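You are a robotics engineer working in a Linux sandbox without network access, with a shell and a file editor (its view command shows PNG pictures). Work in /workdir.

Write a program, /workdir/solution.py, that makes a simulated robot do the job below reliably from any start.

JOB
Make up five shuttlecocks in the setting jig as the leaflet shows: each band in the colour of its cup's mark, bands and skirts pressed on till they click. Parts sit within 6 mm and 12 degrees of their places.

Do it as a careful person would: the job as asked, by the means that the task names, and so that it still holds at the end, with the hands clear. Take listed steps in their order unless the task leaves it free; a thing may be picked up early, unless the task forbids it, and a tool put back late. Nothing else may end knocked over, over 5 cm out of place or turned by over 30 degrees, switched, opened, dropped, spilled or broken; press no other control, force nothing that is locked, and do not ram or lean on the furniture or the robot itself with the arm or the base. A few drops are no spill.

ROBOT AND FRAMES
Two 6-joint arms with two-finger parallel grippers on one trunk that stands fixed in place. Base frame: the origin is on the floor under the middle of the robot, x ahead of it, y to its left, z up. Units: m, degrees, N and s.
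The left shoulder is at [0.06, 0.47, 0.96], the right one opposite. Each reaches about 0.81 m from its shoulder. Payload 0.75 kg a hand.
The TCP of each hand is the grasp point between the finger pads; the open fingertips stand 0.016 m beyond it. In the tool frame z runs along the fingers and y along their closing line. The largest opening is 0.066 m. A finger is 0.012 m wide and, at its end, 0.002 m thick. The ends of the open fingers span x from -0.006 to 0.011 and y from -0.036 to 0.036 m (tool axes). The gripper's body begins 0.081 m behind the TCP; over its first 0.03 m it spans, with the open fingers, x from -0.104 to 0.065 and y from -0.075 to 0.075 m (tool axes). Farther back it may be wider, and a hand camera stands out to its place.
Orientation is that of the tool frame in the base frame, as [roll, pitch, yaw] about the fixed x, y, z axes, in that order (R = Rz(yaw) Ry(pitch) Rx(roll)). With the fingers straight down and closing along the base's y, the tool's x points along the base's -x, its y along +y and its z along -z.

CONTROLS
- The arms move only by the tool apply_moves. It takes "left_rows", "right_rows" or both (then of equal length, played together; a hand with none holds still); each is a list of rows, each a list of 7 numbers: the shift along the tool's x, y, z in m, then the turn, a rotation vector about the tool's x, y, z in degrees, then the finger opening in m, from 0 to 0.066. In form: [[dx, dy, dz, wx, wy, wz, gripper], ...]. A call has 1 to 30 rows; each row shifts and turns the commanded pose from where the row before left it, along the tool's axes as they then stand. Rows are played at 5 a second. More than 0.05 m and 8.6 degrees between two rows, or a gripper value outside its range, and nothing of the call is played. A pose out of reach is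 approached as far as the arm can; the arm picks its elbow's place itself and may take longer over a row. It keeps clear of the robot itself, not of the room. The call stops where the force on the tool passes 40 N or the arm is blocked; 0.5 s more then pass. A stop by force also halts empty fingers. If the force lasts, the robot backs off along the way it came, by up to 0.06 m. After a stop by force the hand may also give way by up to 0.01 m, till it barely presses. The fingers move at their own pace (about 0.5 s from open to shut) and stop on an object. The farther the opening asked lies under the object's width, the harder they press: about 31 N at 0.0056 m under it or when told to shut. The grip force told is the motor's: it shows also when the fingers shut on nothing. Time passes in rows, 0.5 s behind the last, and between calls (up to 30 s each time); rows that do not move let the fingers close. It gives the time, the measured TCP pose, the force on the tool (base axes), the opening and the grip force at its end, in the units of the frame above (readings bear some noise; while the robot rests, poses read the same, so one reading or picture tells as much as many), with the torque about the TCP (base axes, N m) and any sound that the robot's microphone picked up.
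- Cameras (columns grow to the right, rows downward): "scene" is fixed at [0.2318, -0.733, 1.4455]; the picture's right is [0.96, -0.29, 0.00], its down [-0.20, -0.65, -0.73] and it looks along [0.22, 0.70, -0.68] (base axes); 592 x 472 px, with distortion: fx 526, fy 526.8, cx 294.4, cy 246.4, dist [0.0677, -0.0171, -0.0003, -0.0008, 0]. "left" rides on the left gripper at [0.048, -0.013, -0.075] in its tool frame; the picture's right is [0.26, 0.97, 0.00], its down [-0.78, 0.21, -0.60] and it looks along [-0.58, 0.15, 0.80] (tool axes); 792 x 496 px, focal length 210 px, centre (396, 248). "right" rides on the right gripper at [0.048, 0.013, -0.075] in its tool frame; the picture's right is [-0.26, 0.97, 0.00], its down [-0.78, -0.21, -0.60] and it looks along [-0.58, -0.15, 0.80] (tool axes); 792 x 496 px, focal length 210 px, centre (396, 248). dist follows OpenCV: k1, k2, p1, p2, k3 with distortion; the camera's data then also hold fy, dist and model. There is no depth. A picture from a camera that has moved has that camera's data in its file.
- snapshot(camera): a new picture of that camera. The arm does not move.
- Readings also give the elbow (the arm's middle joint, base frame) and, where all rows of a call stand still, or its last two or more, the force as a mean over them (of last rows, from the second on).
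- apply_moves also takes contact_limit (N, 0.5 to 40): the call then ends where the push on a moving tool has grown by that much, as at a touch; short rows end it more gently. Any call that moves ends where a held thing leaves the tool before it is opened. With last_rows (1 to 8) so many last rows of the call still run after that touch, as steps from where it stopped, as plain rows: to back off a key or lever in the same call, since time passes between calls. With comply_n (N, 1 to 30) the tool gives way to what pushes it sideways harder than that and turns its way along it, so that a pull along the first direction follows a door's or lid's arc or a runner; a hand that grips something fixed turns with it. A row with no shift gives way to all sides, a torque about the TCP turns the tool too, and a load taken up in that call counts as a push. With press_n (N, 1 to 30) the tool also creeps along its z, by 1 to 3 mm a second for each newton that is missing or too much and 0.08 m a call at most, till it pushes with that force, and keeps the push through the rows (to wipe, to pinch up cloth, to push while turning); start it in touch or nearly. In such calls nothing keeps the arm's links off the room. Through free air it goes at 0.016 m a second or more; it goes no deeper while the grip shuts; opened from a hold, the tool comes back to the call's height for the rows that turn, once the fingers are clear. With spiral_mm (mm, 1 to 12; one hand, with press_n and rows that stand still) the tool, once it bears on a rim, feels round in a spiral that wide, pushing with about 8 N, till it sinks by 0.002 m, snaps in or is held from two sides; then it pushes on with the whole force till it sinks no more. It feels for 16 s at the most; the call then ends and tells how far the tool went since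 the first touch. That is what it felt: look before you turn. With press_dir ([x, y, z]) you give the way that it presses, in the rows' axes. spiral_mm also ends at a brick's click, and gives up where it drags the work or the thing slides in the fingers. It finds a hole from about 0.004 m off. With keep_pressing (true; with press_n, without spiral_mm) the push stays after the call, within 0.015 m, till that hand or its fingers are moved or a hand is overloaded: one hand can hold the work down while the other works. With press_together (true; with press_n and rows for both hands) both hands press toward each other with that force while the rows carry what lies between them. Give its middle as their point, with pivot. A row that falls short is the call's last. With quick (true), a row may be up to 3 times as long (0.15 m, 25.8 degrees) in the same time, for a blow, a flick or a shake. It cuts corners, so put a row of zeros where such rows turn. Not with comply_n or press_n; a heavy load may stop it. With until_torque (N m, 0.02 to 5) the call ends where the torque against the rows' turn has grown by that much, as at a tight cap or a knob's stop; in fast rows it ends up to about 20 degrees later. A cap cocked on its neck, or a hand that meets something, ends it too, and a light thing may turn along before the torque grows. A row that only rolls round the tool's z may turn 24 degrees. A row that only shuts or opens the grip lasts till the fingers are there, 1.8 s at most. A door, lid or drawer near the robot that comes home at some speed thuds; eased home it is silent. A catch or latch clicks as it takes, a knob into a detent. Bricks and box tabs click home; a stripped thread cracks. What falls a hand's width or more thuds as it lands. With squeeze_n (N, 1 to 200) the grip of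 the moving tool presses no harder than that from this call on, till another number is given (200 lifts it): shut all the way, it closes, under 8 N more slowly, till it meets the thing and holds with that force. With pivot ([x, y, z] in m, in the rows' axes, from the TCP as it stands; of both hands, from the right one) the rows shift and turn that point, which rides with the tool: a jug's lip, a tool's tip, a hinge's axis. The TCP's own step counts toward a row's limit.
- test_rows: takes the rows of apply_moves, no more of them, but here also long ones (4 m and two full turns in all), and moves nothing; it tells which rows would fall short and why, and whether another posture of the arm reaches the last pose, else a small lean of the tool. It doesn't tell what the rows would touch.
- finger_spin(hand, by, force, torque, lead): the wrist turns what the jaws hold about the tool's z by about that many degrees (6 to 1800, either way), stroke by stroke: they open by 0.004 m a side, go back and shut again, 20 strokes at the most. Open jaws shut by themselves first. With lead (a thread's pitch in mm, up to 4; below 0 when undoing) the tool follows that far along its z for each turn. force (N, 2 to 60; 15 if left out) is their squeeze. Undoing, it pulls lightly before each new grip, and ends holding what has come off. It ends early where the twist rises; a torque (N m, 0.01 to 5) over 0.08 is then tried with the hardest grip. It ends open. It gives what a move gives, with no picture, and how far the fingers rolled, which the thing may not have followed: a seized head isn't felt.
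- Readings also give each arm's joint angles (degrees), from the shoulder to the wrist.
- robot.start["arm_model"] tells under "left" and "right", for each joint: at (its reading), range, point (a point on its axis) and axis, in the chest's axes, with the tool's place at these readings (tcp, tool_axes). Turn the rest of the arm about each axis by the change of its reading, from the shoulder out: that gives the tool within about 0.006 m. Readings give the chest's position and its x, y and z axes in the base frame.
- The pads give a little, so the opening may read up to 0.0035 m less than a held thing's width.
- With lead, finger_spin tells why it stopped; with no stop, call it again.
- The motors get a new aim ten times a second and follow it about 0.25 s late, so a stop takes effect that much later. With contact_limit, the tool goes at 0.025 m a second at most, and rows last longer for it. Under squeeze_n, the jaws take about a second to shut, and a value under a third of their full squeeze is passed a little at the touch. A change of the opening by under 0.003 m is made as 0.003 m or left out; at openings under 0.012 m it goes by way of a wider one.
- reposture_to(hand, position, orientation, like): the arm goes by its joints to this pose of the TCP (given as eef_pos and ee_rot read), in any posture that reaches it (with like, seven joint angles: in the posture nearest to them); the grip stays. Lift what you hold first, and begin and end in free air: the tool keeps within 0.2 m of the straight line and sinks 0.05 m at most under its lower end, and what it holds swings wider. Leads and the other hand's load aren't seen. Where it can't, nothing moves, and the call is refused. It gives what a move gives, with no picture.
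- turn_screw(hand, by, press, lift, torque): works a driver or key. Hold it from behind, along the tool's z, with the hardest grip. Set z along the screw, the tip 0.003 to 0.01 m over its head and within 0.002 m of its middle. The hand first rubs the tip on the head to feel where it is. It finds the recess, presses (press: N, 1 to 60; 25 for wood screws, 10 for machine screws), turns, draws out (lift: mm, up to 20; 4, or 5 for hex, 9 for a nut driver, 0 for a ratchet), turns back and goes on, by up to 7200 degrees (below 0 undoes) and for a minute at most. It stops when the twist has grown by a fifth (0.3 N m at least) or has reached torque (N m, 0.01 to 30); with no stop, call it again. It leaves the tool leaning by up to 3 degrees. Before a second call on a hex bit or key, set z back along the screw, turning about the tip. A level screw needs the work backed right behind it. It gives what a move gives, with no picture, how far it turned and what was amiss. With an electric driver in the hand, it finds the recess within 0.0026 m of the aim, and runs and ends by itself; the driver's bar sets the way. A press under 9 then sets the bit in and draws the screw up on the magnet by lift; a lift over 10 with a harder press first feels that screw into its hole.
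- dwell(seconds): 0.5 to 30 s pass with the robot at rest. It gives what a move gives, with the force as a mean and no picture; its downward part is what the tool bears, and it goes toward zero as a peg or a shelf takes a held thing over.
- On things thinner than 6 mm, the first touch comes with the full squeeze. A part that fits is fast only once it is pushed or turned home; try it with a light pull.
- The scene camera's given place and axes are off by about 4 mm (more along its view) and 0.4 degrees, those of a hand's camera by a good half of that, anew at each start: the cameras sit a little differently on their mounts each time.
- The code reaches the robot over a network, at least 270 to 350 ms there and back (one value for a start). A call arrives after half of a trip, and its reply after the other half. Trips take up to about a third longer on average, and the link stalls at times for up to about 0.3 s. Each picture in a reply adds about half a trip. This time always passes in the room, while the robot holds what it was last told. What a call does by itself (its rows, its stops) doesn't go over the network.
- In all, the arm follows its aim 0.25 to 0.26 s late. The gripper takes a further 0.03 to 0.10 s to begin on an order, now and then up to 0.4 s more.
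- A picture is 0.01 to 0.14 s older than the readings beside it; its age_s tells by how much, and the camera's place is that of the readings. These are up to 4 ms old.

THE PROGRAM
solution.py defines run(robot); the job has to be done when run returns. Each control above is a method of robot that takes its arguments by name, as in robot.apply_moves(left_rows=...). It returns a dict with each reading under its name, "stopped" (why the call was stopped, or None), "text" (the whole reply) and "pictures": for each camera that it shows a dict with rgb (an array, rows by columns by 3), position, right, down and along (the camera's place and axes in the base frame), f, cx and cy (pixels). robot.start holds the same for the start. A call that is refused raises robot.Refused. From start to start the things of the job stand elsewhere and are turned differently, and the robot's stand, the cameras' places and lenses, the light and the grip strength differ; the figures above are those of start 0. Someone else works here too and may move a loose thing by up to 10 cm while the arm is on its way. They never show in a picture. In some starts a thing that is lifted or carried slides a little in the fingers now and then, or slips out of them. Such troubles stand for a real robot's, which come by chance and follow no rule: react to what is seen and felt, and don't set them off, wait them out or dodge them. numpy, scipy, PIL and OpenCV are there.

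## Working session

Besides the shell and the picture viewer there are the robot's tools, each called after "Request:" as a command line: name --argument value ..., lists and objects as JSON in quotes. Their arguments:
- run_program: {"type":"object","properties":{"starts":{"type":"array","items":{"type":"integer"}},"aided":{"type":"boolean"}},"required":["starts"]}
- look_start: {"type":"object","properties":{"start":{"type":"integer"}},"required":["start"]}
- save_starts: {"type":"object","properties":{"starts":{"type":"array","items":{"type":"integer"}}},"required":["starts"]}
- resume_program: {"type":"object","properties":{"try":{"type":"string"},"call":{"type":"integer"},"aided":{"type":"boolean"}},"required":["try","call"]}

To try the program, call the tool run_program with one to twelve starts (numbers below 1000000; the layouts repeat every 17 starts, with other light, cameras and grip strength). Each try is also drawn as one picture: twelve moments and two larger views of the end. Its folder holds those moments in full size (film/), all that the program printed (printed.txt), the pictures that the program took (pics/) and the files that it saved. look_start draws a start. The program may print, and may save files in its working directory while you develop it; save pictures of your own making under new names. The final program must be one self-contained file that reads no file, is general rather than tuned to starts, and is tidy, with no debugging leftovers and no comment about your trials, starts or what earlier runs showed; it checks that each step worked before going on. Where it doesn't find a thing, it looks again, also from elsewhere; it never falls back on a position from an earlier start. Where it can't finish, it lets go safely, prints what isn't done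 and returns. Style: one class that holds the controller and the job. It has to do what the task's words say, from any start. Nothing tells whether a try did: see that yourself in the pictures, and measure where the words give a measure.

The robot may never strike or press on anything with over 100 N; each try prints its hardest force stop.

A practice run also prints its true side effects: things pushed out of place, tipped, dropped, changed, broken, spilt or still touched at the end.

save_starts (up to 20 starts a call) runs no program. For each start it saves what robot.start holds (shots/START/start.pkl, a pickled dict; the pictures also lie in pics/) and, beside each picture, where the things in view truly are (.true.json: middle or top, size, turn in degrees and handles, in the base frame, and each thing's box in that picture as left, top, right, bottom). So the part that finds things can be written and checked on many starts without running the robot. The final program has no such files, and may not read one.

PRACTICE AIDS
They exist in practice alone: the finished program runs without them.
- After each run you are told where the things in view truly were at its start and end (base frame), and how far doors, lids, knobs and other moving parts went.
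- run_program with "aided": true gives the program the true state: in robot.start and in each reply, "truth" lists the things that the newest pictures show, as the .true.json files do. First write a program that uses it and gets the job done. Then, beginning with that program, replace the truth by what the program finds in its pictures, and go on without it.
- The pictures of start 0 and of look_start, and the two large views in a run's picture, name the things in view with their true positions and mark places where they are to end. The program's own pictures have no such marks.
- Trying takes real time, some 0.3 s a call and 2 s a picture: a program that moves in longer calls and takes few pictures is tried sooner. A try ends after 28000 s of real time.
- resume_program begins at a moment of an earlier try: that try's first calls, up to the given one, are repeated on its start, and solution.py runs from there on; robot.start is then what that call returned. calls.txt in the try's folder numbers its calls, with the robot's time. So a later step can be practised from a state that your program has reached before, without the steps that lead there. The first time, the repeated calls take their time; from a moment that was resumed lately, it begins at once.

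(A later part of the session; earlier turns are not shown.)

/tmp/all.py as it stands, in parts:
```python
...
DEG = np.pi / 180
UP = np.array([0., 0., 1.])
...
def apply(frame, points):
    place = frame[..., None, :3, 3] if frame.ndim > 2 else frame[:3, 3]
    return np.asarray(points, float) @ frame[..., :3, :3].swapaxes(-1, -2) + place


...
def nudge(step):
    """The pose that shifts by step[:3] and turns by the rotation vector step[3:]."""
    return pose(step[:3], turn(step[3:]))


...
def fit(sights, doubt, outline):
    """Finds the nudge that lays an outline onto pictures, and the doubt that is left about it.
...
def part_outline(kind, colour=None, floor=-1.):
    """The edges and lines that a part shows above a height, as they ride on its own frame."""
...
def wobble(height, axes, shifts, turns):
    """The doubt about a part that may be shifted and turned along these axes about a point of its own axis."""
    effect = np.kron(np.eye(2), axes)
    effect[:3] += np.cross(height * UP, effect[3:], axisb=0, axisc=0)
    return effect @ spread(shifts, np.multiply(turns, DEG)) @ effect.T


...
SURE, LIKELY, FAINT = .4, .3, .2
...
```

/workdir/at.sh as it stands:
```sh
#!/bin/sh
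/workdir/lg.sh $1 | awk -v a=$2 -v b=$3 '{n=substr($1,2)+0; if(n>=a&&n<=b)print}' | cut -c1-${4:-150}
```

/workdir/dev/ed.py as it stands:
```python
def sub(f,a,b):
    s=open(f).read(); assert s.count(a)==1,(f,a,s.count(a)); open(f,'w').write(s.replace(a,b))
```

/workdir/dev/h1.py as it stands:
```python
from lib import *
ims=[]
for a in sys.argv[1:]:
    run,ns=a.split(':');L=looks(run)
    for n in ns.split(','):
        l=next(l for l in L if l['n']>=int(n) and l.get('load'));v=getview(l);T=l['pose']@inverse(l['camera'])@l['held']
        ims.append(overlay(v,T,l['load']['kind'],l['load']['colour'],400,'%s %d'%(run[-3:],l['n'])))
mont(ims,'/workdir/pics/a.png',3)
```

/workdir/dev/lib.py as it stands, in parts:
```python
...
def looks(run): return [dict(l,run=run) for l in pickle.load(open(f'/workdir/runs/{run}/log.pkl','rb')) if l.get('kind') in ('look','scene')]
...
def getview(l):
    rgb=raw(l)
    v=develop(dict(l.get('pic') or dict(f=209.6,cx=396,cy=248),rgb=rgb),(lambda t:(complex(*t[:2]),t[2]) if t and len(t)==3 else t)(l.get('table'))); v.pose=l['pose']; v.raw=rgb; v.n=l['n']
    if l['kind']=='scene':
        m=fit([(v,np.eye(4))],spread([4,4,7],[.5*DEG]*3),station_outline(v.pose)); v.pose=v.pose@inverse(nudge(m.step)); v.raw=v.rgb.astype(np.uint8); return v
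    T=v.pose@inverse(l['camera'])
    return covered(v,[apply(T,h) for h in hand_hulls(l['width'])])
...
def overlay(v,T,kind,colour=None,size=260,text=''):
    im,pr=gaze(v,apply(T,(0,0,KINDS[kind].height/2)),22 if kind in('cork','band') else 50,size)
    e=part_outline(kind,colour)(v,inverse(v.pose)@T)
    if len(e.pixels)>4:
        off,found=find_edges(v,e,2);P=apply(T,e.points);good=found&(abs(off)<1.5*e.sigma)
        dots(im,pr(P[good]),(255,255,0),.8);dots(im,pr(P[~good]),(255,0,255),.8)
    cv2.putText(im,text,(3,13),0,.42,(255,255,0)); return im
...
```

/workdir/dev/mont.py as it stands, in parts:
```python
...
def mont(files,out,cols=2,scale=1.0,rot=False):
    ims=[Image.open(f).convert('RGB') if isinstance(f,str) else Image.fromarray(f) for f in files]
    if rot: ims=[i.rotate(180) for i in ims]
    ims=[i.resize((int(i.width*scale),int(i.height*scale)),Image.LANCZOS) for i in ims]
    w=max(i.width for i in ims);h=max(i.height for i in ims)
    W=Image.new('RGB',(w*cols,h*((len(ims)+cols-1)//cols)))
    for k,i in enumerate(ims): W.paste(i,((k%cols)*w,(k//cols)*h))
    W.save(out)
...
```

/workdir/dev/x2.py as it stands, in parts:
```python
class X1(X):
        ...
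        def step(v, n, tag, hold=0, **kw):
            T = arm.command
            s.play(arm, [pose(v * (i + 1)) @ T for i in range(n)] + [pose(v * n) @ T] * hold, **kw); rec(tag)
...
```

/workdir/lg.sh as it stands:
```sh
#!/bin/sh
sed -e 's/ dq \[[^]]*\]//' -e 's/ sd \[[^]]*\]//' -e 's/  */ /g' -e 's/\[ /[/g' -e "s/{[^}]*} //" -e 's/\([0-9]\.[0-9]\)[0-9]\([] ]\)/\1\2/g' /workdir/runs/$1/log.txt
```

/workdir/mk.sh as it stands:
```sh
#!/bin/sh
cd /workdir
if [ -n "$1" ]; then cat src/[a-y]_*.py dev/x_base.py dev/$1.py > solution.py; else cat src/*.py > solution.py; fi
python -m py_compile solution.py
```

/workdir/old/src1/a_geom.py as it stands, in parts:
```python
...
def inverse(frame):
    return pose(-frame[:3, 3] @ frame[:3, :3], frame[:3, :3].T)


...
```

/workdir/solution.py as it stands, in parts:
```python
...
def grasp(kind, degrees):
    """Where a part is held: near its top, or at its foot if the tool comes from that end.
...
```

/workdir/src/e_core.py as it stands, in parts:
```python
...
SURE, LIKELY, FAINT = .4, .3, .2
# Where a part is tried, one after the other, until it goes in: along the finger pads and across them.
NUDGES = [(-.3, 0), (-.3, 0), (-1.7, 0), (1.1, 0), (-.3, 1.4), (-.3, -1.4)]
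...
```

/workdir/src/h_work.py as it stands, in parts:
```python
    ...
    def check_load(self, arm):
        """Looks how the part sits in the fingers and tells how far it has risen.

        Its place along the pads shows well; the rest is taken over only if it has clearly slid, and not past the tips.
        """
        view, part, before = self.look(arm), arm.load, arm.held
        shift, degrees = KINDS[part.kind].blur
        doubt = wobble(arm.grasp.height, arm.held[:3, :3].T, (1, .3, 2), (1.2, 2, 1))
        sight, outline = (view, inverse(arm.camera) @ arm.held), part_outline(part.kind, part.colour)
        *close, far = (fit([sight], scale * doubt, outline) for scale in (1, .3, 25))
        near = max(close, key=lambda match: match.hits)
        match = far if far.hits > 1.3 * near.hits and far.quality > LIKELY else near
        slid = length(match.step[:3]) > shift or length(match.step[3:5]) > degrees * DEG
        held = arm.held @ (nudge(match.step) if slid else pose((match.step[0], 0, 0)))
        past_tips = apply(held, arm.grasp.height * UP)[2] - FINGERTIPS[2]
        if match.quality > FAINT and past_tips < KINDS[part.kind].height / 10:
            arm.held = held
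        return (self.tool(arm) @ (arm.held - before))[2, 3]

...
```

View /workdir/runs/039_start258/film.png

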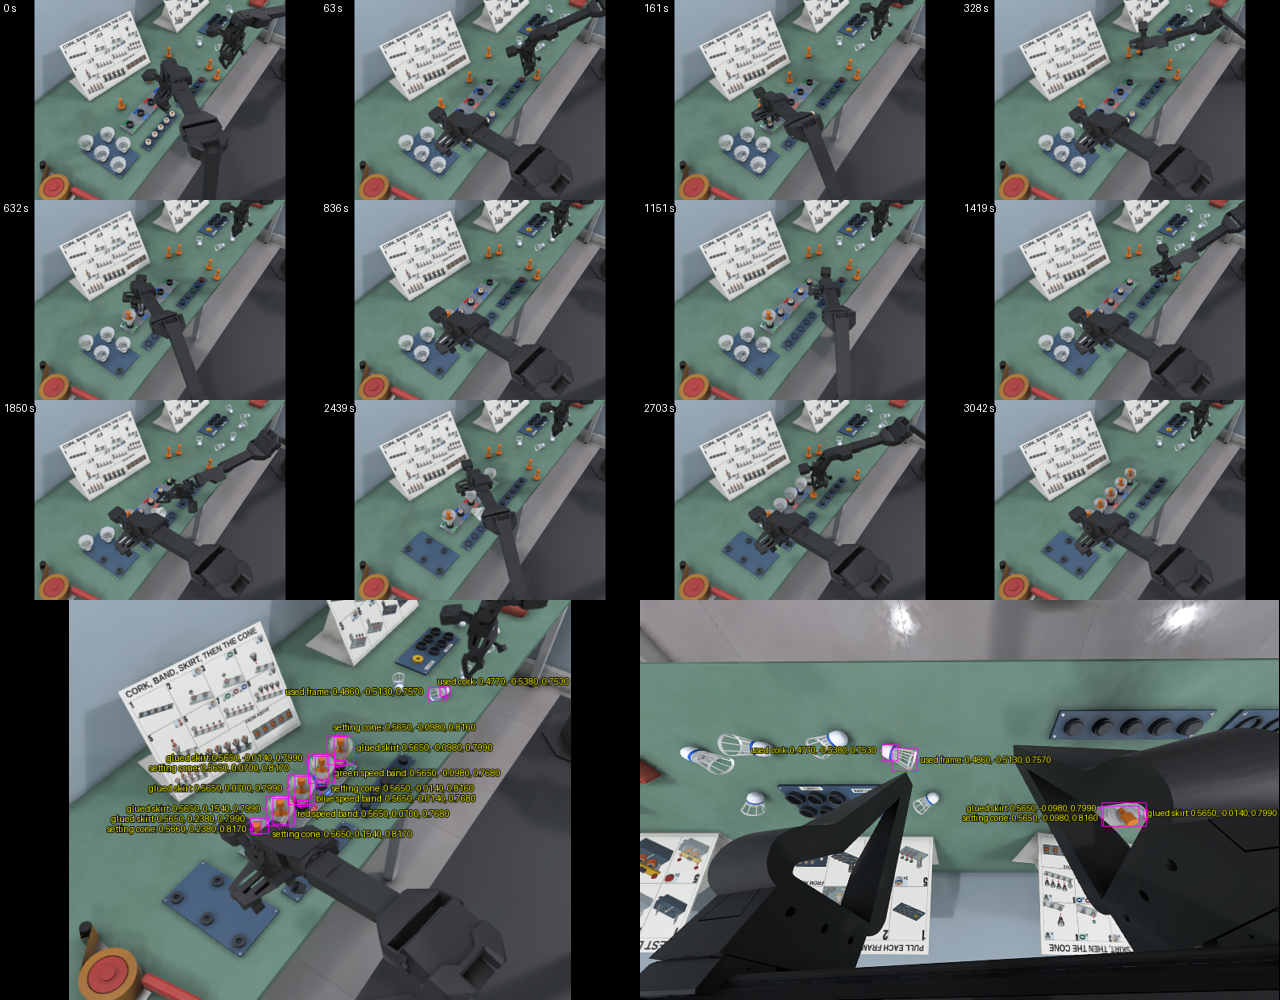

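```bash
cd /workdir && ./at.sh 039_start261 305 320 200; echo; ./at.sh 039_start258 610 645 200; echo;  ./at.sh 039_start258 675 700 200
```

```text
[305] look r cork put innov [-0.2 0.1 0.1] [-0. 0. -0.] 324 0.83
[305] refine cork [130. -64. 8.4]/0 step [2.1 -0.9 -1.5] [-2.1 -5.9] q 0.89/162 
[305] PUT ok 
[305] PICK right cork [0. 168. 6.]/0 grasp 15 q [63. 66. 46. -2. 55. -0.]
[306] go r at [0.7 169.5 106.3] err [1.5 0.2 0.8] top 105 w 37.6
[307] look r cork pick innov [0.1 -0.2 -0.5] [0. -0. -0.] 326 0.90
[307] refine cork [0. 168. 6.]/0 step [-0.1 -0.3 -0.3] [-0.1 -0.1] q 0.96/133 
[308] go r at [0.4 169. 53.2] err [1. 0.1 2. ] top 106 w 37.6
[309] look r cork pick innov [-0. 0.1 0. ] [0. 0. -0.] 273 0.89
[309] refine cork [0. 168. 6.]/0 step [-0.1 -0.4 -0.2] [-0. -0.6] q 0.97/177 
[310] push 0 z 51.4 err [0.3 0.4 0.7] F [4. -0. 3.] w 37.6
[311] push 0 z 50.8 err [0.5 0.3 0.6] F [-17. 0. 2.] w 37.6
[312] go r at [-0.4 168.1 42.7] err [-0.2 0.4 0.2] top 51 w 37.6
[313] push 0 z 40.7 err [-0.1 0.2 0.5] F [-1. -1. 4.] w 37.6
[314] grip r 0 w 25.4 7.7 at [-1.1 166.5 37.9]
[315] TEXT STOP ['stopped in row 1 (right hand): the force on the tool passed its limit at 40 N (the readings are from after the stop); the commanded pose is now the measured one']
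[315] grip r 18 w 22.4 24.1 at [-0.9 167.1 40.5]
[315] PICK FAILED
[316] grip r 34 w 34.7 0.0 at [-0.6 167.6 40.5]
[317] go r at [0.9 170.9 102.4] err [3.7 0.2 11.9] top 91 w 34.7
[318] SURVEY
[320] go r at [47.6 -300.3 230.2] err [0.4 -0.2 0.4] top 230 w 34.7

[610] go r at [131.2 -147.2 67.1] err [1.3 -0.4 3.1] top 64 w 37.7
[610] PUT ok 
[610] PICK left skirt [110. 392. 7.]/0 grasp 40 q [11. 51. 77. -42. 64. 121.]
[611] go r at [-50.6 -455. 227.7] err [0.6 -0.6 0.4] top 227 w 37.7
[613] go l at [107.9 410.4 109.7] err [-0.3 -0.8 0.3] top 226 w 66.0
[614] look l skirt pick innov [-0.4 -0.5 0.3] [-0.1 0.1 -0.1] 122 0.85
[614] refine skirt [110. 392. 7.]/0 step [-0.1 -0.6 -0.3] [-0.3 0.1] q 0.46/173 
[615] go l at [108.3 410.7 96.6] err [0.2 -0.6 0.2] top 110 w 66.0
[616] look l skirt pick innov [-0. -0. -0.1] [0. 0. -0.] 120 0.82
[616] refine skirt [110. 392. 7.]/0 step [0.2 -1.5 -0.6] [-1.4 -0.4] q 0.43/155 
[617] go l at [107.6 411.4 82.6] err [-0.3 0.2 0.4] top 96 w 66.0
[618] push 0 z 79.3 err [-0.3 0.2 -0.9] F [-12. -0. 1.] w 66.0
[619] go l at [110.3 393.8 79.1] err [0.4 -0.6 -0.5] top 80 w 66.0
[620] push 0 z 78.6 err [0.4 -0.3 0.2] F [10. 0. -5.] w 66.0
[621] grip l 0 w 62.1 28.1 at [110.1 394.1 78.6]
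[622] go l at [110.6 394.1 89.8] err [0.5 -0.1 1.2] top 89 w 62.1
[622] PUT None [130. -64. 25.6]/0 q [-45. 66. 42. -2. 30. 8.]
[624] go l at [128. -62.3 113.5] err [-0.7 -0.6 -3.1] top 200 w 59.5
[625] look l skirt put innov [-0. -0.2 0.4] [0. -0. -0.] 198 0.85
[625] LOAD [-2.1 0.2 1.9] [0.7 0.1] q 0.1 w 59.5 
[626] go l at [128.5 -62.7 110.1] err [0.4 -0.2 2.7] top 114 w 59.5
[627] push 0 z 106.9 err [-0.1 0.2 -0.6] F [-11. -0. 2.] w 59.5
[628] push 0 z 105.2 err [0.7 0.1 0.8] F [-3. 0. 4.] w 59.5
[629] push 0 z 103.3 err [0.2 -0.3 -0.2] F [15. 1. -1.] w 59.5
[630] push 0 z 102.9 err [-0.6 -0.2 1. ] F [-20. -0. 2.] w 59.5
[631] push 1 z 99.3 err [-1.1 -0.1 -2.2] F [-14. 0. 2.] w 59.5
[632] push 0 z 98.4 err [-0.6 -0.3 0.5] F [-12. 0. 2.] w 59.5
[633] push 0 z 97.9 err [-0.5 -0.2 0.9] F [-11. -0. 3.] w 59.5
[634] push 1 z 97.0 err [0.5 -0.1 0.5] F [-16. -1. 3.] w 59.5
[635] push 1 z 96.8 err [1.6 -0.3 1.2] F [18. -0. 2.] w 59.5
[636] push 3 z 96.7 err [0.7 0.1 1.3] F [-16. 0. 6.] w 59.5
[636] PRESS 11 calls above -0.5 push 3 click False w 59.5
[637] look l skirt put innov [-0.1 -0.1 -0.3] [0. 0. -0.] 212 0.84
[637] LOAD [-1.5 0.1 0.7] [0.5 -0.7] q 0.2 w 59.5 SLID 
[638] grip l 72 w 66.0 0.0 at [128.2 -62. 90.9]
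[639] go l at [128.6 -62.2 125.5] err [0.4 0.1 0.6] top 125 w 66.0
[640] look l skirt put innov [0.2 -0.2 0.2] [-0. -0.1 -0. ] 158 0.87
[640] refine skirt [130. -64. 25.6]/0 step [-1.5 0.4 0.3] [0.2 3.3] q 0.09/206 
[640] PUT FAILED 
[641] go l at [128.5 -63.5 146.7] err [0.6 -0.8 1. ] top 146 w 66.0
[641] SURVEY
[642] go l at [-53.1 352.2 227.5] err [-0.4 0.9 0.1] top 231 w 66.0
[645] go l at [-6.1 383.8 198.2] err [-0.8 0.1 -0.4] top 226 w 66.0

[675] look l survey innov [0.2 -0.2 -0.3] [-0. -0. 0.] 319 0.82
[675] STOCK missing [] [('cone', '[-57.3 -327.2 0. ]/0', ''), ('cone', '[258.4 -326.1 0. ]/0', ''), ('cone', '[222. -380.5 0. ]/0', ''), ('cone', '[15.1 -373.9 0. ]/0', ''), ('skirt', '[97.2 47.8 13.2
[675] PICK right skirt [97.2 47.8 13.2]/75 grasp 40 q [60. 75. 38. -36. 33. -77.]
[676] go l at [-51.8 351.5 227.6] err [1.1 0.5 0.3] top 227 w 66.0
[679] go r at [29.6 45.8 117.8] err [0.8 -0.2 0.3] top 225 w 65.8
[680] look r skirt pick innov [-0.1 -0.1 -0.2] [0. -0. -0.] 299 0.85
[680] refine skirt [97.2 47.8 13.2]/75 step [-0.1 -3.1 -0.6] [-2.8 0.9] q 0.38/171 
[681] go r at [29.9 46.6 95.2] err [1.5 0.3 1.6] top 118 w 65.8
[682] look r skirt pick innov [0.1 0.1 -0.1] [-0. -0. 0.] 263 0.82
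[682] refine skirt [97.8 50.9 13.4]/76 step [0.7 0.2 -0.1] [0.8 -0.7] q 0.41/180 
[683] push 0 z 92.9 err [0.5 -0.1 0.2] F [-16. -0. 2.] w 65.8
[685] go r at [30.7 63.6 84.6] err [16.1 7.8 49.5] top 93 w 65.0
[687] push 0 z 80.3 err [-0.6 -0.3 -1.8] F [10. 0. -6.] w 65.8
[688] push 0 z 78.5 err [0.8 0.3 0.8] F [-2. 1. 4.] w 65.8
[689] push 0 z 75.7 err [0.3 0.2 -0.4] F [-14. 0. 3.] w 65.8
[690] push 0 z 75.9 err [1. 0.6 2.8] F [-6. 0. 5.] w 65.8
[691] push 0 z 75.6 err [0.6 0.1 2.2] F [-6. 0. 7.] w 65.8
[692] push 0 z 75.8 err [1. 0.8 2.7] F [-9. 1. 1.] w 65.8
[693] push 0 z 76.2 err [1.9 1.2 2.9] F [12. 2. 0.] w 65.8
[694] TEXT STOP ['stopped in row 25 (right hand): the force on the tool passed its limit at 40 N (the readings are from after the stop); the commanded pose is now the measured one']
[694] go r at [27.7 62.8 82.8] err [13.9 9.9 47.8] top 76 w 65.8
[694] PICK FAILED
[696] go r at [29.5 64.5 147.6] err [2.4 -0.7 14.8] top 133 w 65.8
[697] SURVEY
[699] go r at [-50.8 -453.9 228. ] err [0.6 0.6 0.8] top 229 w 65.8
```

```bash
cd /workdir/dev && export OMP_NUM_THREADS=1 && cat v1.py; python h1.py 039_start258:625,637 039_start268:687,699,702,712 && ../at.sh 039_start268 672 725 160 | grep -v push
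```

```text
from lib import *
ims=[]
for a in sys.argv[1:]:
    run,ns=a.split(':')
    L={l['n']:l for l in looks(run)}
    for n in map(int,ns.split(',')):
        im=raw(L[n]).copy(); cv2.putText(im,'%s %d'%(run,n),(5,20),0,.6,(255,255,0)); ims.append(cv2.resize(im,(600,376)))
        print(n,[(t[0],t[1].round(),t[2]) for t in truth_parts(L[n]['truth'],start_of(run)) if os.environ.get('K','zz') in t[0]])
mont(ims,'/workdir/pics/a.png',2)
[672] HOME R27 ok 
[672] PICK left skirt [110. 392. 7.]/0 grasp 40 q [14. 51. 76. -48. 65. 121.]
[673] go r at [-52.1 -452.4 228.6] err [-0.5 -0.1 -0.3] top 229 w 24.1
[675] go l at [107.6 411. 109.3] err [-0.4 -0.1 -0.1] top 224 w 66.0
[676] look l skirt pick innov [-0.2 -0.9 0.1] [-0.1 -0. -0.1] 142 0.81
[676] refine skirt [110. 392. 7.]/0 step [-0.3 -0.5 -0.2] [-0.4 0. ] q 0.47/187 
[677] go l at [108.4 412. 96.5] err [0.6 0.6 0.1] top 109 w 66.0
[678] look l skirt pick innov [-0.1 -0.3 -0. ] [0. -0. -0.] 147 0.84
[678] refine skirt [110. 392. 7.]/0 step [0.2 -1.3 -0.4] [-1.1 -0.6] q 0.51/175 
[679] go l at [108.4 411.6 82.2] err [0.5 0.2 0.1] top 96 w 66.0
[681] go l at [110. 394.1 79.9] err [0.1 -0.4 0.2] top 81 w 66.0
[683] grip l 0 w 62.1 32.4 at [110.3 393.9 78.3]
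[684] go l at [110.4 394.5 87. ] err [0.2 0.5 -1.3] top 88 w 62.0
[684] PUT 3 [130. -64. 25.6]/0 q [-42. 66. 42. -10. 30. 10.]
[686] go l at [130.4 -63. 117.9] err [1.3 -0. 1.7] top 200 w 61.1
[687] look l skirt put innov [-0. 0.1 0.1] [0. -0. 0.] 195 0.84
[687] LOAD [0.7 -0.6 -1.9] [-7.9 0.1] q 0.4 w 61.1 SLID 
[689] go l at [128.1 -61.9 111.8] err [0.1 0.6 2.9] top 118 w 59.2
[702] look l skirt put innov [-0.2 -0.2 -0.1] [0.1 0. -0. ] 205 0.85
[702] LOAD [0.4 -0.5 -0.3] [-6.4 0.1] q 0.4 w 59.2 SLID 
[703] go l at [128.3 -63.9 114.9] err [0.8 -0.6 3.1] top 112 w 59.2
[704] look l skirt put innov [0.1 -0.1 -0.1] [0. -0. -0.] 185 0.86
[704] LOAD [-0. 0.1 0.1] [-0.3 0.2] q 0.5 w 59.2 
[706] go l at [126.4 -62.2 109.1] err [-0.7 -0.3 -0.2] top 115 w 59.2
[724] look l skirt put innov [0. -0.2 0.1] [0.1 -0. -0. ] 206 0.87
[724] LOAD [0.2 0.2 0.2] [-0.5 0.4] q 0.4 w 59.2 SLID 
[725] grip l 71 w 66.0 0.1 at [126.7 -62.4 94.9]
```

View /workdir/pics/a.png

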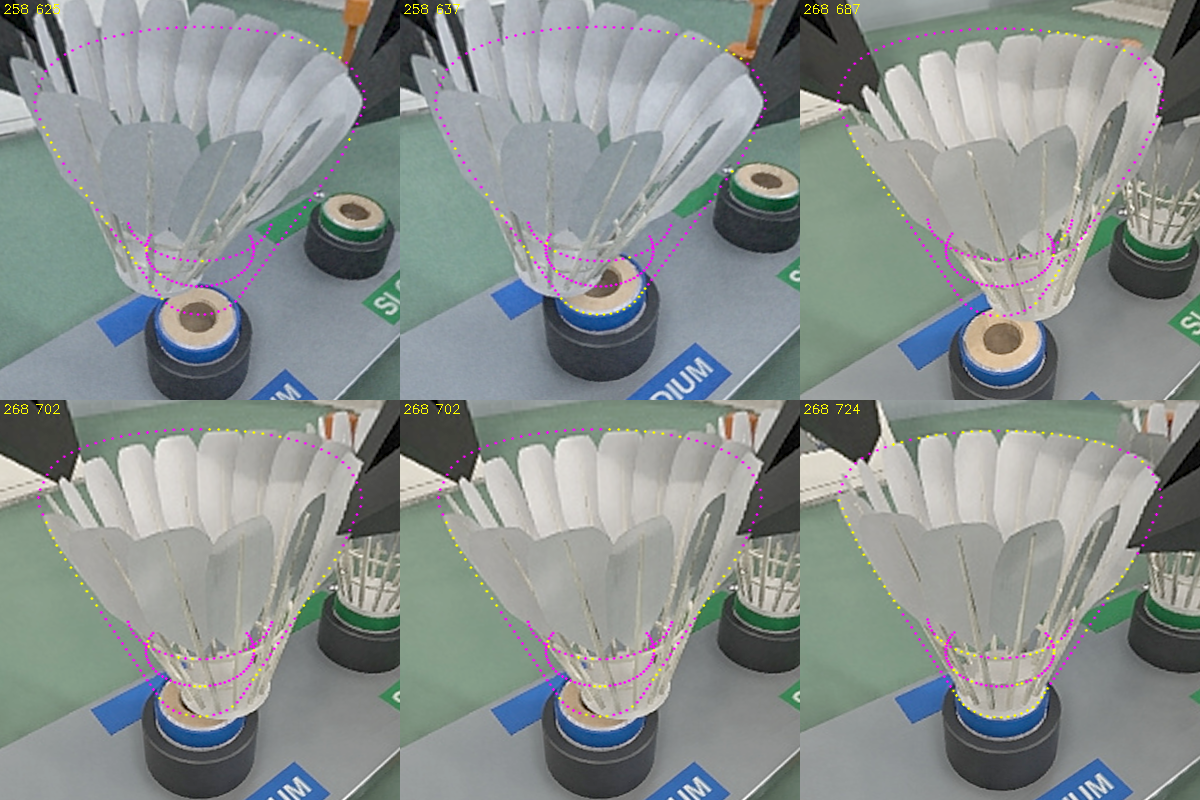

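```bash
cd /workdir/dev && cat > h7.py <<'E'
import glob,re,sys,collections
out=collections.defaultdict(list)
for f in sorted(sum([glob.glob('/workdir/runs/%s*/log.txt'%r) for r in sys.argv[1:]],[])):
    cur=None
    for l in open(f):
        l=re.sub(r'\s+',' ',l).replace('[ ','[')
        m=re.match(r'\[(\d+)\] PICK (left|right) (\w+).*?\[(.*?)\]/(\d+) grasp (\d+) q \[(.*)\]',l)
        if m:
            cur=dict(n=m.group(1),g=int(m.group(6)),at=[round(float(x)) for x in m.group(4).split()],run=f.split('/')[-2][:3]+'_'+f.split('start')[1][:-8],q5=m.group(7).split()[-1]) if m.group(3)=='skirt' and m.group(5)=='0' else None
        if not cur: continue
        m=re.match(r'\[\d+\] grip . 0 w (\S+) (\S+) at \[(.*?)\]',l)
        if m: cur['w0']=float(m.group(1));cur['z']=float(m.group(3).split()[2])-cur['at'][2]
        m=re.match(r'\[\d+\] LOAD \[(.*?)\] \[(.*?)\] q (\S+) w (\S+)',l)
        if m and 'w0' in cur:
            cur.update(r=float(m.group(2).split()[0]),q=float(m.group(3)),w1=float(m.group(4)));out[cur['g']].append(cur);cur=None
for g in sorted(out):
    L=out[g];bad=[c for c in L if c['w0']-c['w1']>.5 or abs(c['r'])>4 or c['q']<.25]
    print(g,len(L),'w0 %.1f'%(sum(c['w0'] for c in L)/len(L)),'z %.1f'%(sum(c['z'] for c in L)/len(L)),'|r| %.1f'%(sum(abs(c['r']) for c in L)/len(L)),'bad',[(c['run'],c['n'],c['w0'],c['w1'],c['r'],c['q']) for c in bad])
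print([(c['run'],c['at'],c['q5'],c['w0'],c['w1'],round(c['z'],1),c['r']) for c in out[40]])
E
python h7.py 024 033 034 035 039
cat > h8.py <<'E'
from lib import *
for a in sys.argv[1:]:
    run,ns=a.split(':');L=looks(run)
    for n in ns.split(','):
        l=next(l for l in L if l['n']>=int(n) and l.get('load'));v=getview(l);held=l['held']
        for t in ((1.2,2,1),(2,2,1)):
          doubt=wobble(64,held[:3,:3].T,(1,.3,2),t);o=part_outline('skirt')
          for s in (.3,1,25,100):
            m=fit([(v,inverse(l['camera'])@held)],s*doubt,o);print(run,n,t,s,'%.2f'%m.quality,m.hits,apply(nudge(m.step),64*UP)-64*UP,m.step[3:5]/DEG)
E
OMP_NUM_THREADS=1 python h8.py 039_start258:625,637
```

```text
0 25 w0 60.6 z 71.2 |r| 0.4 bad [('033_169', '175', 60.5, 59.0, 0.2, 0.4), ('033_175', '135', 61.2, 60.4, 0.8, 0.51)]
8 48 w0 61.1 z 71.4 |r| 0.4 bad []
15 29 w0 61.5 z 71.7 |r| 0.8 bad [('034_183', '748', 62.7, 61.6, 1.4, 0.51), ('035_195', '578', 61.1, 59.7, -1.8, 0.62), ('035_200', '1882', 60.9, 60.3, -2.9, 0.52)]
21 68 w0 61.5 z 71.7 |r| 0.7 bad [('033_175', '586', 60.4, 59.7, 2.4, 0.57), ('033_175', '664', 62.3, 61.2, 2.8, 0.54), ('039_256', '631', 60.5, 59.8, 1.5, 0.53), ('039_261', '608', 62.4, 60.7, 3.7, 0.58), ('039_261', '747', 61.4, 60.4, -1.3, 0.52)]
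27 8 w0 61.1 z 71.4 |r| 0.8 bad []
33 31 w0 61.9 z 71.3 |r| 0.8 bad [('035_198', '674', 62.1, 61.5, -2.6, 0.31)]
40 36 w0 61.8 z 71.3 |r| 0.7 bad [('034_194', '755', 63.3, 60.3, 5.7, 0.53), ('039_258', '610', 62.1, 59.5, 0.7, 0.16), ('039_268', '672', 62.1, 61.1, -7.9, 0.46)]
48 2 w0 62.0 z 69.6 |r| 1.4 bad [('024_105', '583', 61.9, 61.7, -1.2, 0.21)]
[('024_102', [110, 392, 7], '128.', 61.4, 61.2, 71.0, 0.1), ('024_109', [65, 308, 7], '-122.', 60.8, 60.8, 72.9, -0.1), ('033_164', [65, 308, 7], '-130.', 63.2, 63.2, 72.2, 0.6), ('033_169', [130, 20, 26], '-39.', 59.0, 59.0, 70.1, 0.5), ('033_177', [65, 308, 7], '-122.', 63.0, 63.0, 72.1, 0.8), ('033_177', [110, 392, 7], '122.', 61.8, 61.8, 70.5, 0.5), ('033_187', [110, 392, 7], '128.', 61.4, 61.4, 70.8, -0.0), ('034_178', [65, 308, 7], '-137.', 60.1, 60.1, 71.6, 0.6), ('034_181', [65, 308, 7], '-130.', 62.3, 62.1, 71.2, 0.8), ('034_183', [65, 308, 7], '-125.', 61.8, 61.4, 72.0, 1.1), ('034_183', [110, 392, 7], '121.', 62.1, 62.1, 71.9, 0.1), ('034_190', [110, 392, 7], '121.', 62.6, 62.6, 72.2, 0.1), ('034_190', [200, 392, 7], '94.', 62.1, 62.1, 71.4, -0.5), ('034_194', [65, 308, 7], '-122.', 63.3, 60.3, 71.5, 5.7), ('034_194', [110, 392, 7], '122.', 61.9, 61.9, 70.8, -0.4), ('034_194', [200, 392, 7], '-91.', 62.6, 62.7, 70.9, 0.1), ('034_194', [155, 308, 7], '-64.', 62.0, 61.9, 66.6, 0.2), ('035_195', [110, 392, 7], '138.', 61.2, 61.2, 71.7, 0.2), ('035_198', [65, 308, 7], '-130.', 60.6, 60.6, 71.5, -0.2), ('035_200', [110, 392, 7], '121.', 61.9, 61.9, 71.4, 0.2), ('035_200', [200, 392, 7], '-94.', 60.7, 60.7, 71.7, -0.1), ('035_204', [110, 392, 7], '128.', 62.3, 62.1, 69.7, 0.3), ('035_207', [110, 392, 7], '121.', 62.3, 61.9, 72.1, -0.4), ('035_207', [200, 392, 7], '93.', 60.5, 60.5, 72.1, -0.5), ('039_254', [110, 392, 7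], '121.', 62.3, 62.3, 72.4, 0.5), ('039_254', [130, -64, 26], '-16.', 60.9, 60.9, 71.8, 0.1), ('039_254', [200, 392, 7], '-94.', 61.3, 61.3, 70.8, -0.3), ('039_255', [155, 308, 7], '113.', 62.9, 62.9, 71.9, 0.0), ('039_258', [110, 392, 7], '121.', 62.1, 59.5, 71.6, 0.7), ('039_258', [200, 392, 7], '93.', 61.1, 61.1, 70.3, -0.6), ('039_258', [155, 308, 7], '114.', 62.4, 62.4, 72.3, -0.5), ('039_262', [65, 308, 7], '-122.', 63.1, 63.1, 71.5, 0.5), ('039_262', [110, 392, 7], '122.', 62.2, 61.9, 70.3, 0.2), ('039_263', [110, 392, 7], '139.', 61.2, 61.2, 71.4, 0.6), ('039_268', [65, 308, 7], '-125.', 62.3, 62.3, 70.0, -0.3), ('039_268', [110, 392, 7], '121.', 62.1, 61.1, 71.3, -7.9)]
039_start258 625 (1.2, 2, 1) 0.3 0.16 29 [-1.2   0.14  1.  ] [ 0.48 -0.1 ]
039_start258 625 (1.2, 2, 1) 1 0.16 28 [-2.09  0.23  1.79] [ 0.78 -0.03]
039_start258 625 (1.2, 2, 1) 25 0.24 51 [ 3.67  2.72 -3.92] [ -3.13 -14.95]
039_start258 625 (1.2, 2, 1) 100 0.14 28 [ 29.83  -0.7  -10.04] [  0.32 -11.92]
039_start258 625 (2, 2, 1) 0.3 0.16 28 [-1.61  0.11  1.05] [0.54 0.02]
039_start258 625 (2, 2, 1) 1 0.18 31 [-2.29  0.16  1.85] [ 1.7  -0.89]
039_start258 625 (2, 2, 1) 25 0.28 55 [ 1.74  2.1  -2.14] [  4.52 -13.59]
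039_start258 625 (2, 2, 1) 100 0.25 58 [ 5.48  3.64 -6.82] [ -0.1  -22.12]
039_start258 637 (1.2, 2, 1) 0.3 0.26 46 [-1.48  0.12  0.17] [ 0.48 -0.98]
039_start258 637 (1.2, 2, 1) 1 0.26 46 [-1.46  0.14 -0.26] [ 0.55 -1.47]
039_start258 637 (1.2, 2, 1) 25 0.25 59 [ 5.61  3.16 -6.81] [  1.15 -22.43]
039_start258 637 (1.2, 2, 1) 100 0.06 16 [ 25.26  -2.32 -27.25] [  7.95 -35.91]
039_start258 637 (2, 2, 1) 0.3 0.25 45 [-1.44  0.12  0.35] [ 0.57 -0.89]
039_start258 637 (2, 2, 1) 1 0.26 46 [-1.89  0.09  0.54] [ 0.6  -1.38]
039_start258 637 (2, 2, 1) 25 0.38 70 [0.02 2.05 2.04] [ 6.39 -6.39]
039_start258 637 (2, 2, 1) 100 0.07 17 [ 50.72   2.65 -47.95] [ -2.48 -22.52]
```

```bash
cd /workdir/dev && cat > h8.py <<'E'
from lib import *
ims=[]
for a in sys.argv[1:]:
    run,ns=a.split(':');L=looks(run)
    for n in ns.split(','):
        l=next(l for l in L if l['n']>=int(n) and l.get('load'));v=getview(l);held=l['held'];ms=[]
        for sh,t in (((1,.3,2),(1.2,2,1)),((1,.3,2),(9,2,1)),((1.5,1,3),(9,3,1)),((2,1,4),(8,3,8)),((2,1,4),(8,2,4)),((1,.3,2),(6,2,6)),((1,.3,2),(7,12,6))):
            doubt=wobble(64,held[:3,:3].T,sh,t);o=part_outline('skirt')
            m=fit([(v,inverse(l['camera'])@held)],doubt,o);ms.append(m);print(run,n,sh,t,'%.2f'%m.quality,m.hits,held[:3,:3]@(apply(nudge(m.step),64*UP)-64*UP),m.step[3:5]/DEG)
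        m=max(ms,key=lambda m:m.hits);ims.append(overlay(v,l['pose']@inverse(l['camera'])@held@nudge(m.step),'skirt',None,400))
mont(ims,'/workdir/pics/a.png',3)
E
OMP_NUM_THREADS=1 python h8.py 039_start258:625,637 039_start268:687 034_start194:765 024_start105:590
```

```text
039_start258 625 (1, 0.3, 2) (1.2, 2, 1) 0.16 28 [ 0.45  0.23 -2.72] [ 0.78 -0.03]
039_start258 625 (1, 0.3, 2) (9, 2, 1) 0.21 38 [-1.4   0.13  6.43] [14.06 -2.47]
039_start258 625 (1.5, 1, 3) (9, 3, 1) 0.41 71 [-1.41  1.29 -5.01] [ 9.49 -2.53]
039_start258 625 (2, 1, 4) (8, 3, 8) 0.42 74 [-1.04  1.46 -5.13] [ 9.46 -2.44]
039_start258 625 (2, 1, 4) (8, 2, 4) 0.41 72 [-1.38  1.25 -5.17] [ 9.57 -2.4 ]
039_start258 625 (1, 0.3, 2) (6, 2, 6) 0.44 76 [-1.28  0.84 -4.81] [10.28 -2.06]
039_start258 625 (1, 0.3, 2) (7, 12, 6) 0.17 39 [ 1.55 -0.33  2.4 ] [  7.59 -16.84]
039_start258 637 (1, 0.3, 2) (1.2, 2, 1) 0.26 46 [ 1.28  0.14 -0.74] [ 0.55 -1.47]
039_start258 637 (1, 0.3, 2) (9, 2, 1) 0.40 70 [-1.47  0.69 -4.48] [10.38 -2.7 ]
039_start258 637 (1.5, 1, 3) (9, 3, 1) 0.44 77 [-1.49  1.28 -5.1 ] [ 9.69 -2.56]
039_start258 637 (2, 1, 4) (8, 3, 8) 0.43 74 [-1.65  1.32 -4.85] [ 9.6  -1.79]
039_start258 637 (2, 1, 4) (8, 2, 4) 0.44 77 [-1.31  1.2  -5.25] [ 9.48 -2.44]
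039_start258 637 (1, 0.3, 2) (6, 2, 6) 0.30 52 [-2.02  0.64 -1.33] [ 8.4  -4.63]
039_start258 637 (1, 0.3, 2) (7, 12, 6) 0.22 51 [2.01 0.29 6.29] [  4.16 -23.29]
039_start268 687 (1, 0.3, 2) (1.2, 2, 1) 0.32 59 [ 0.98 -0.18  6.65] [-3.28 -5.24]
039_start268 687 (1, 0.3, 2) (9, 2, 1) 0.46 86 [ 0.68 -0.37  2.02] [-8.32 -0.21]
039_start268 687 (1.5, 1, 3) (9, 3, 1) 0.46 85 [ 0.7  -0.6   1.98] [-7.9  -0.38]
039_start268 687 (2, 1, 4) (8, 3, 8) 0.46 86 [ 0.96 -0.67  1.73] [-7.69 -0.14]
039_start268 687 (2, 1, 4) (8, 2, 4) 0.45 84 [ 0.72 -0.62  1.9 ] [-7.82 -0.07]
039_start268 687 (1, 0.3, 2) (6, 2, 6) 0.48 90 [ 0.92 -0.34  1.79] [-8.41  0.3 ]
039_start268 687 (1, 0.3, 2) (7, 12, 6) 0.47 88 [ 0.75 -0.36  1.82] [-8.34  0.32]
034_start194 765 (1, 0.3, 2) (1.2, 2, 1) 0.53 99 [ 1.55  0.13 -3.78] [ 5.69 -5.14]
034_start194 765 (1, 0.3, 2) (9, 2, 1) 0.52 96 [ 1.58 -0.2  -3.66] [ 6.18 -5.36]
034_start194 765 (1.5, 1, 3) (9, 3, 1) 0.48 87 [ 0.74 -0.78 -3.34] [ 6.87 -4.21]
034_start194 765 (2, 1, 4) (8, 3, 8) 0.57 106 [ 1.71 -0.26 -3.78] [ 6.57 -5.13]
034_start194 765 (2, 1, 4) (8, 2, 4) 0.47 81 [-0.81 -1.87 -2.43] [ 8.16 -1.88]
034_start194 765 (1, 0.3, 2) (6, 2, 6) 0.52 99 [ 1.62 -0.04 -3.7 ] [ 6.34 -5.  ]
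034_start194 765 (1, 0.3, 2) (7, 12, 6) 0.52 97 [ 1.83  0.   -3.78] [ 6.28 -5.4 ]
024_start105 590 (1, 0.3, 2) (1.2, 2, 1) 0.27 52 [-0.52 -0.13 -0.91] [-0.75 -0.06]
024_start105 590 (1, 0.3, 2) (9, 2, 1) 0.31 58 [ 0.21 -0.03  1.35] [-5.34 -1.35]
024_start105 590 (1.5, 1, 3) (9, 3, 1) 0.30 56 [ 0.35 -0.11  1.51] [-5.14 -1.86]
024_start105 590 (2, 1, 4) (8, 3, 8) 0.31 58 [ 0.15 -0.23  1.73] [-5.15 -1.2 ]
024_start105 590 (2, 1, 4) (8, 2, 4) 0.27 50 [ 0.62 -0.1   1.75] [-5.38 -1.88]
024_start105 590 (1, 0.3, 2) (6, 2, 6) 0.29 56 [ 0.27 -0.06  1.29] [-5.43 -1.03]
024_start105 590 (1, 0.3, 2) (7, 12, 6) 0.21 38 [ 1.24 -0.39  2.96] [ -1.33 -12.07]
```

View /workdir/pics/a.png

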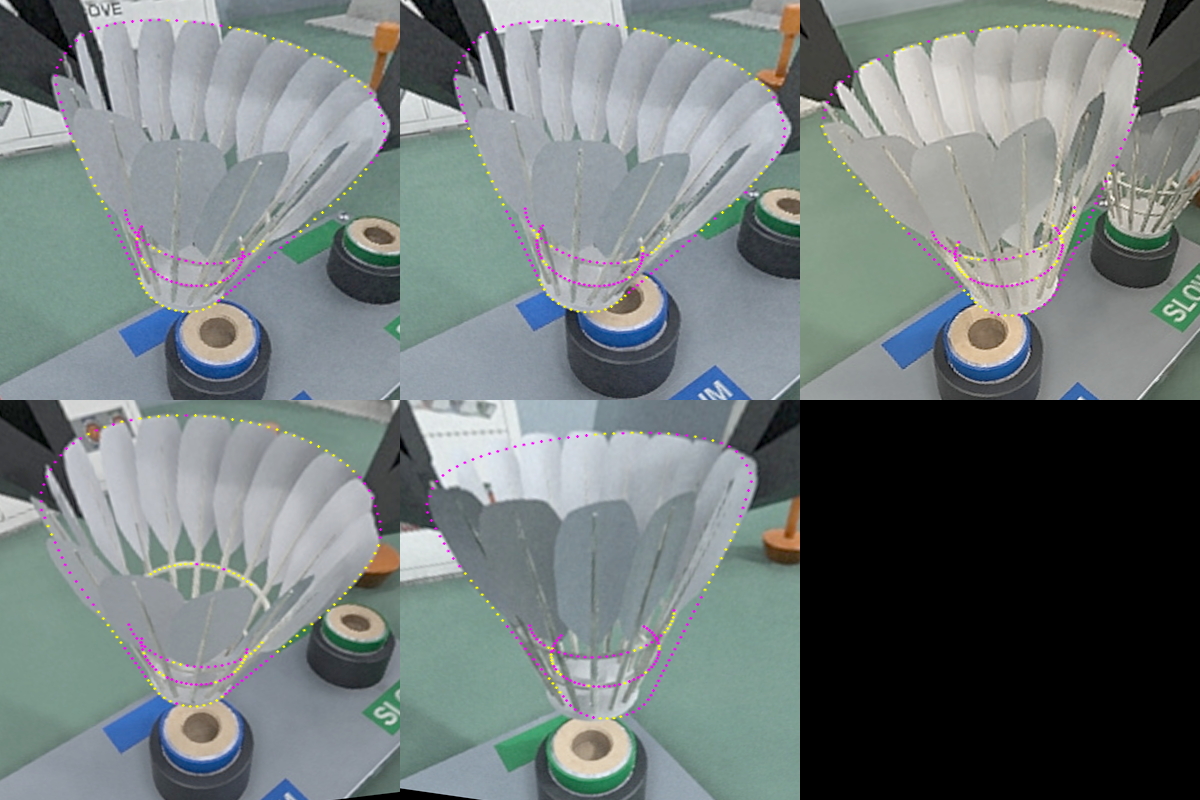

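```bash
cd /workdir/dev && cat > h9.py <<'E'
from lib import *
n=0
for r in sorted(sum([glob.glob('/workdir/runs/%s*/log.pkl'%a) for a in sys.argv[1:]],[])):
    run=r.split('/')[-2]
    for l in looks(run):
        if not(l.get('load') and 'put' in l['tag']): continue
        kind=l['load']['kind'];v=getview(l);held=l['held'];o=part_outline(kind,l['load']['colour']);n+=1
        h=(inverse(held)@(2.8,0,12,1))[2]
        ms=[fit([(v,inverse(l['camera'])@held)],wobble(h,held[:3,:3].T,*s),o) for s in [((.5,.2,1),(.7,1,.5)), ((1,.3,2),(1.2,2,1)), ((1.5,1,3),(9,3,1))]]
        near=max(ms[:2],key=lambda m:m.hits);m=ms[2]
        if m.hits>1.3*near.hits and m.quality>LIKELY or near.quality<.3 and kind!='band':
            far=fit([(v,inverse(l['camera'])@held)],wobble(h,held[:3,:3].T,(5,1.5,10),(6,10,5)),o)
            print(run,l['n'],kind,' | '.join('%.2f/%d %s %s'%(m.quality,m.hits,(apply(nudge(m.step),h*UP)-h*UP).round(),(m.step[3:5]/DEG).round()) for m in (near,m,far)),flush=True)
print(n)
E
export OMP_NUM_THREADS=1; (timeout 500 python h9.py 033 035 > /tmp/h6a.txt &  timeout 500 python h9.py 034 039 038 > /tmp/h6b.txt; wait); cat /tmp/h6a.txt /tmp/h6b.txt | sed 's/  */ /g; s/\. / /g; s/\.\]/]/g'
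```

```text
033_start166 597 skirt 0.30/54 [ 1 -0 -0] [1 1] | 0.30/54 [ 1 -0 -0] [1 1] | 0.22/50 [ 4 -1 -3] [ -5 -15]
033_start169 830 skirt 0.30/52 [ 0 0 -0] [-0 0] | 0.31/54 [ 1 0 -0] [-0 0] | 0.22/43 [ 8 1 -7] [ -2 -15]
033_start175 121 band 0.51/29 [ 0 -0 -1] [-0 0] | 0.62/39 [-0 -1 -1] [-8 4] | 0.64/37 [-1 -1 1] [-7 7]
033_start177 319 cork 0.15/28 [ 1 0 -1] [ 1 -1] | 0.83/124 [ 1 -0 7] [ 1 -4] | 0.84/124 [ 1 -0 7] [ 1 -4]
035_start200 1736 skirt 0.29/50 [ 1 -0 -1] [-1 1] | 0.31/52 [ 2 0 -1] [-2 1] | 0.28/51 [ 1 1 -1] [-3 1]
035_start200 1747 skirt 0.28/48 [1 0 1] [-0 2] | 0.28/48 [0 0 1] [-0 2] | 0.23/41 [ 2 0 -2] [-2 -0]
035_start211 225 skirt 0.27/68 [1 0 0] [1 1] | 0.29/73 [ 0 2 -0] [ 1 -0] | 0.27/68 [1 2 0] [2 1]
035_start211 241 skirt 0.28/70 [-2 1 1] [ 2 -0] | 0.33/84 [-2 1 0] [ 1 -0] | 0.33/83 [-1 1 1] [2 0]
548
034_start190 619 skirt 0.28/52 [ 0 -0 1] [0 1] | 0.30/53 [ 1 -1 1] [1 2] | 0.27/49 [ 1 -1 0] [1 2]
034_start194 1119 skirt 0.20/40 [-5 -0 -3] [-1 0] | 0.17/33 [7 2 1] [-2 -3] | 0.16/38 [-6 -1 22] [-3 0]
034_start194 1129 skirt 0.23/32 [-2 1 -0] [-1 8] | 0.21/31 [-2 1 1] [0 8] | 0.23/39 [-0 -1 8] [ 8 -30]
039_start254 625 skirt 0.26/47 [-2 0 3] [-0 -2] | 0.26/46 [-2 0 3] [-1 -3] | 0.28/49 [-3 0 4] [-1 -3]
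039_start258 625 skirt 0.16/29 [-1 0 1] [ 0 -0] | 0.42/74 [-2 2 5] [10 -3] | 0.27/57 [ 3 3 -1] [ 4 -13]
039_start258 637 skirt 0.27/47 [-1 0 0] [ 0 -1] | 0.44/77 [-2 2 5] [10 -3] | 0.29/54 [13 -1 -3] [ 7 -10]
039_start262 639 skirt 0.28/50 [1 0 0] [-2 1] | 0.26/47 [ 2 0 -1] [-4 1] | 0.21/47 [ 7 -2 -7] [ -8 -10]
039_start262 657 skirt 0.23/42 [1 0 1] [ 0 -2] | 0.18/31 [ 4 -0 -3] [7 2] | 0.20/45 [ 9 -2 -10] [-3 -9]
039_start268 637 skirt 0.25/47 [1 0 0] [-0 -0] | 0.26/49 [ 2 -0 0] [-1 -1] | 0.20/42 [ 4 -1 -3] [-4 -5]
039_start268 687 skirt 0.34/63 [ 4 -0 -6] [-4 -5] | 0.46/85 [ 1 -1 -2] [-8 -0] | 0.47/87 [ 1 -1 -2] [-8 0]
595
```

```bash
cd /workdir/dev && grep -n "SLIPS" ../src/*.py; PYTHONPATH=. python - <<'E'
from ed import sub
if 'SLIPS' not in open('../src/h_work.py').read():
    sub('../src/h_work.py','''        doubt = wobble(arm.grasp.height, arm.held[:3, :3].T, (1, .3, 2), (1.2, 2, 1))
        sight, outline = (view, inverse(arm.camera) @ arm.held), part_outline(part.kind, part.colour)
        *close, far = (fit([sight], scale * doubt, outline) for scale in (1, .3, 25))
        near = max(close, key=lambda match: match.hits)
''','''        sight, outline = (view, inverse(arm.camera) @ arm.held), part_outline(part.kind, part.colour)
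        matches = [fit([sight], wobble(arm.grasp.height, arm.held[:3, :3].T, *slip), outline) for slip in SLIPS]
        near, far = (max(pair, key=lambda match: match.hits) for pair in (matches[:2], matches[2:]))
''')
    sub('../src/e_core.py','''# Where a part is tried, one after''','''# How far a held part may have shifted and turned along the tool's axes: a little, hardly, by rolling, or by sliding.
SLIPS = [((1, .3, 2), (1.2, 2, 1)), ((.55, .16, 1.1), (.65, 1.1, .55)),
         ((1.5, 1, 3), (9, 3, 1)), ((5, 1.5, 10), (6, 10, 5))]
# Where a part is tried, one after''')
E
cd .. && ./mk.sh && awk 'length>120' solution.py; wc solution.py; python -m pyflakes solution.py 2>&1 | head; grep -n -iE "print|open\(|pickle|truth|start [0-9]|run [0-9]|debug" solution.py; sed -n '/def check_load/,/def press(/p' solution.py
```

```text
 1712 12287 94512 solution.py
python3.13: No module named pyflakes
1699:                print(f'The {arm.name} arm could not be parked: {error}')
1702:        print(f'Not done: {", ".join(left)}.' if left else 'All five shuttlecocks are made up.')
1710:        print(f'Giving up: {error}')
    def check_load(self, arm):
        """Looks how the part sits in the fingers and tells how far it has risen.

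        Its place along the pads shows well; the rest is taken over only if it has clearly slid, and not past the tips.
        """
        view, part, before = self.look(arm), arm.load, arm.held
        shift, degrees = KINDS[part.kind].blur
        sight, outline = (view, inverse(arm.camera) @ arm.held), part_outline(part.kind, part.colour)
        matches = [fit([sight], wobble(arm.grasp.height, arm.held[:3, :3].T, *slip), outline) for slip in SLIPS]
        near, far = (max(pair, key=lambda match: match.hits) for pair in (matches[:2], matches[2:]))
        match = far if far.hits > 1.3 * near.hits and far.quality > LIKELY else near
        slid = length(match.step[:3]) > shift or length(match.step[3:5]) > degrees * DEG
        held = arm.held @ (nudge(match.step) if slid else pose((match.step[0], 0, 0)))
        past_tips = apply(held, arm.grasp.height * UP)[2] - FINGERTIPS[2]
        if match.quality > FAINT and past_tips < KINDS[part.kind].height / 10:
            arm.held = held
        return (self.tool(arm) @ (arm.held - before))[2, 3]

    def press(self, arm, goal, gate, most, within=ASIDE):
```

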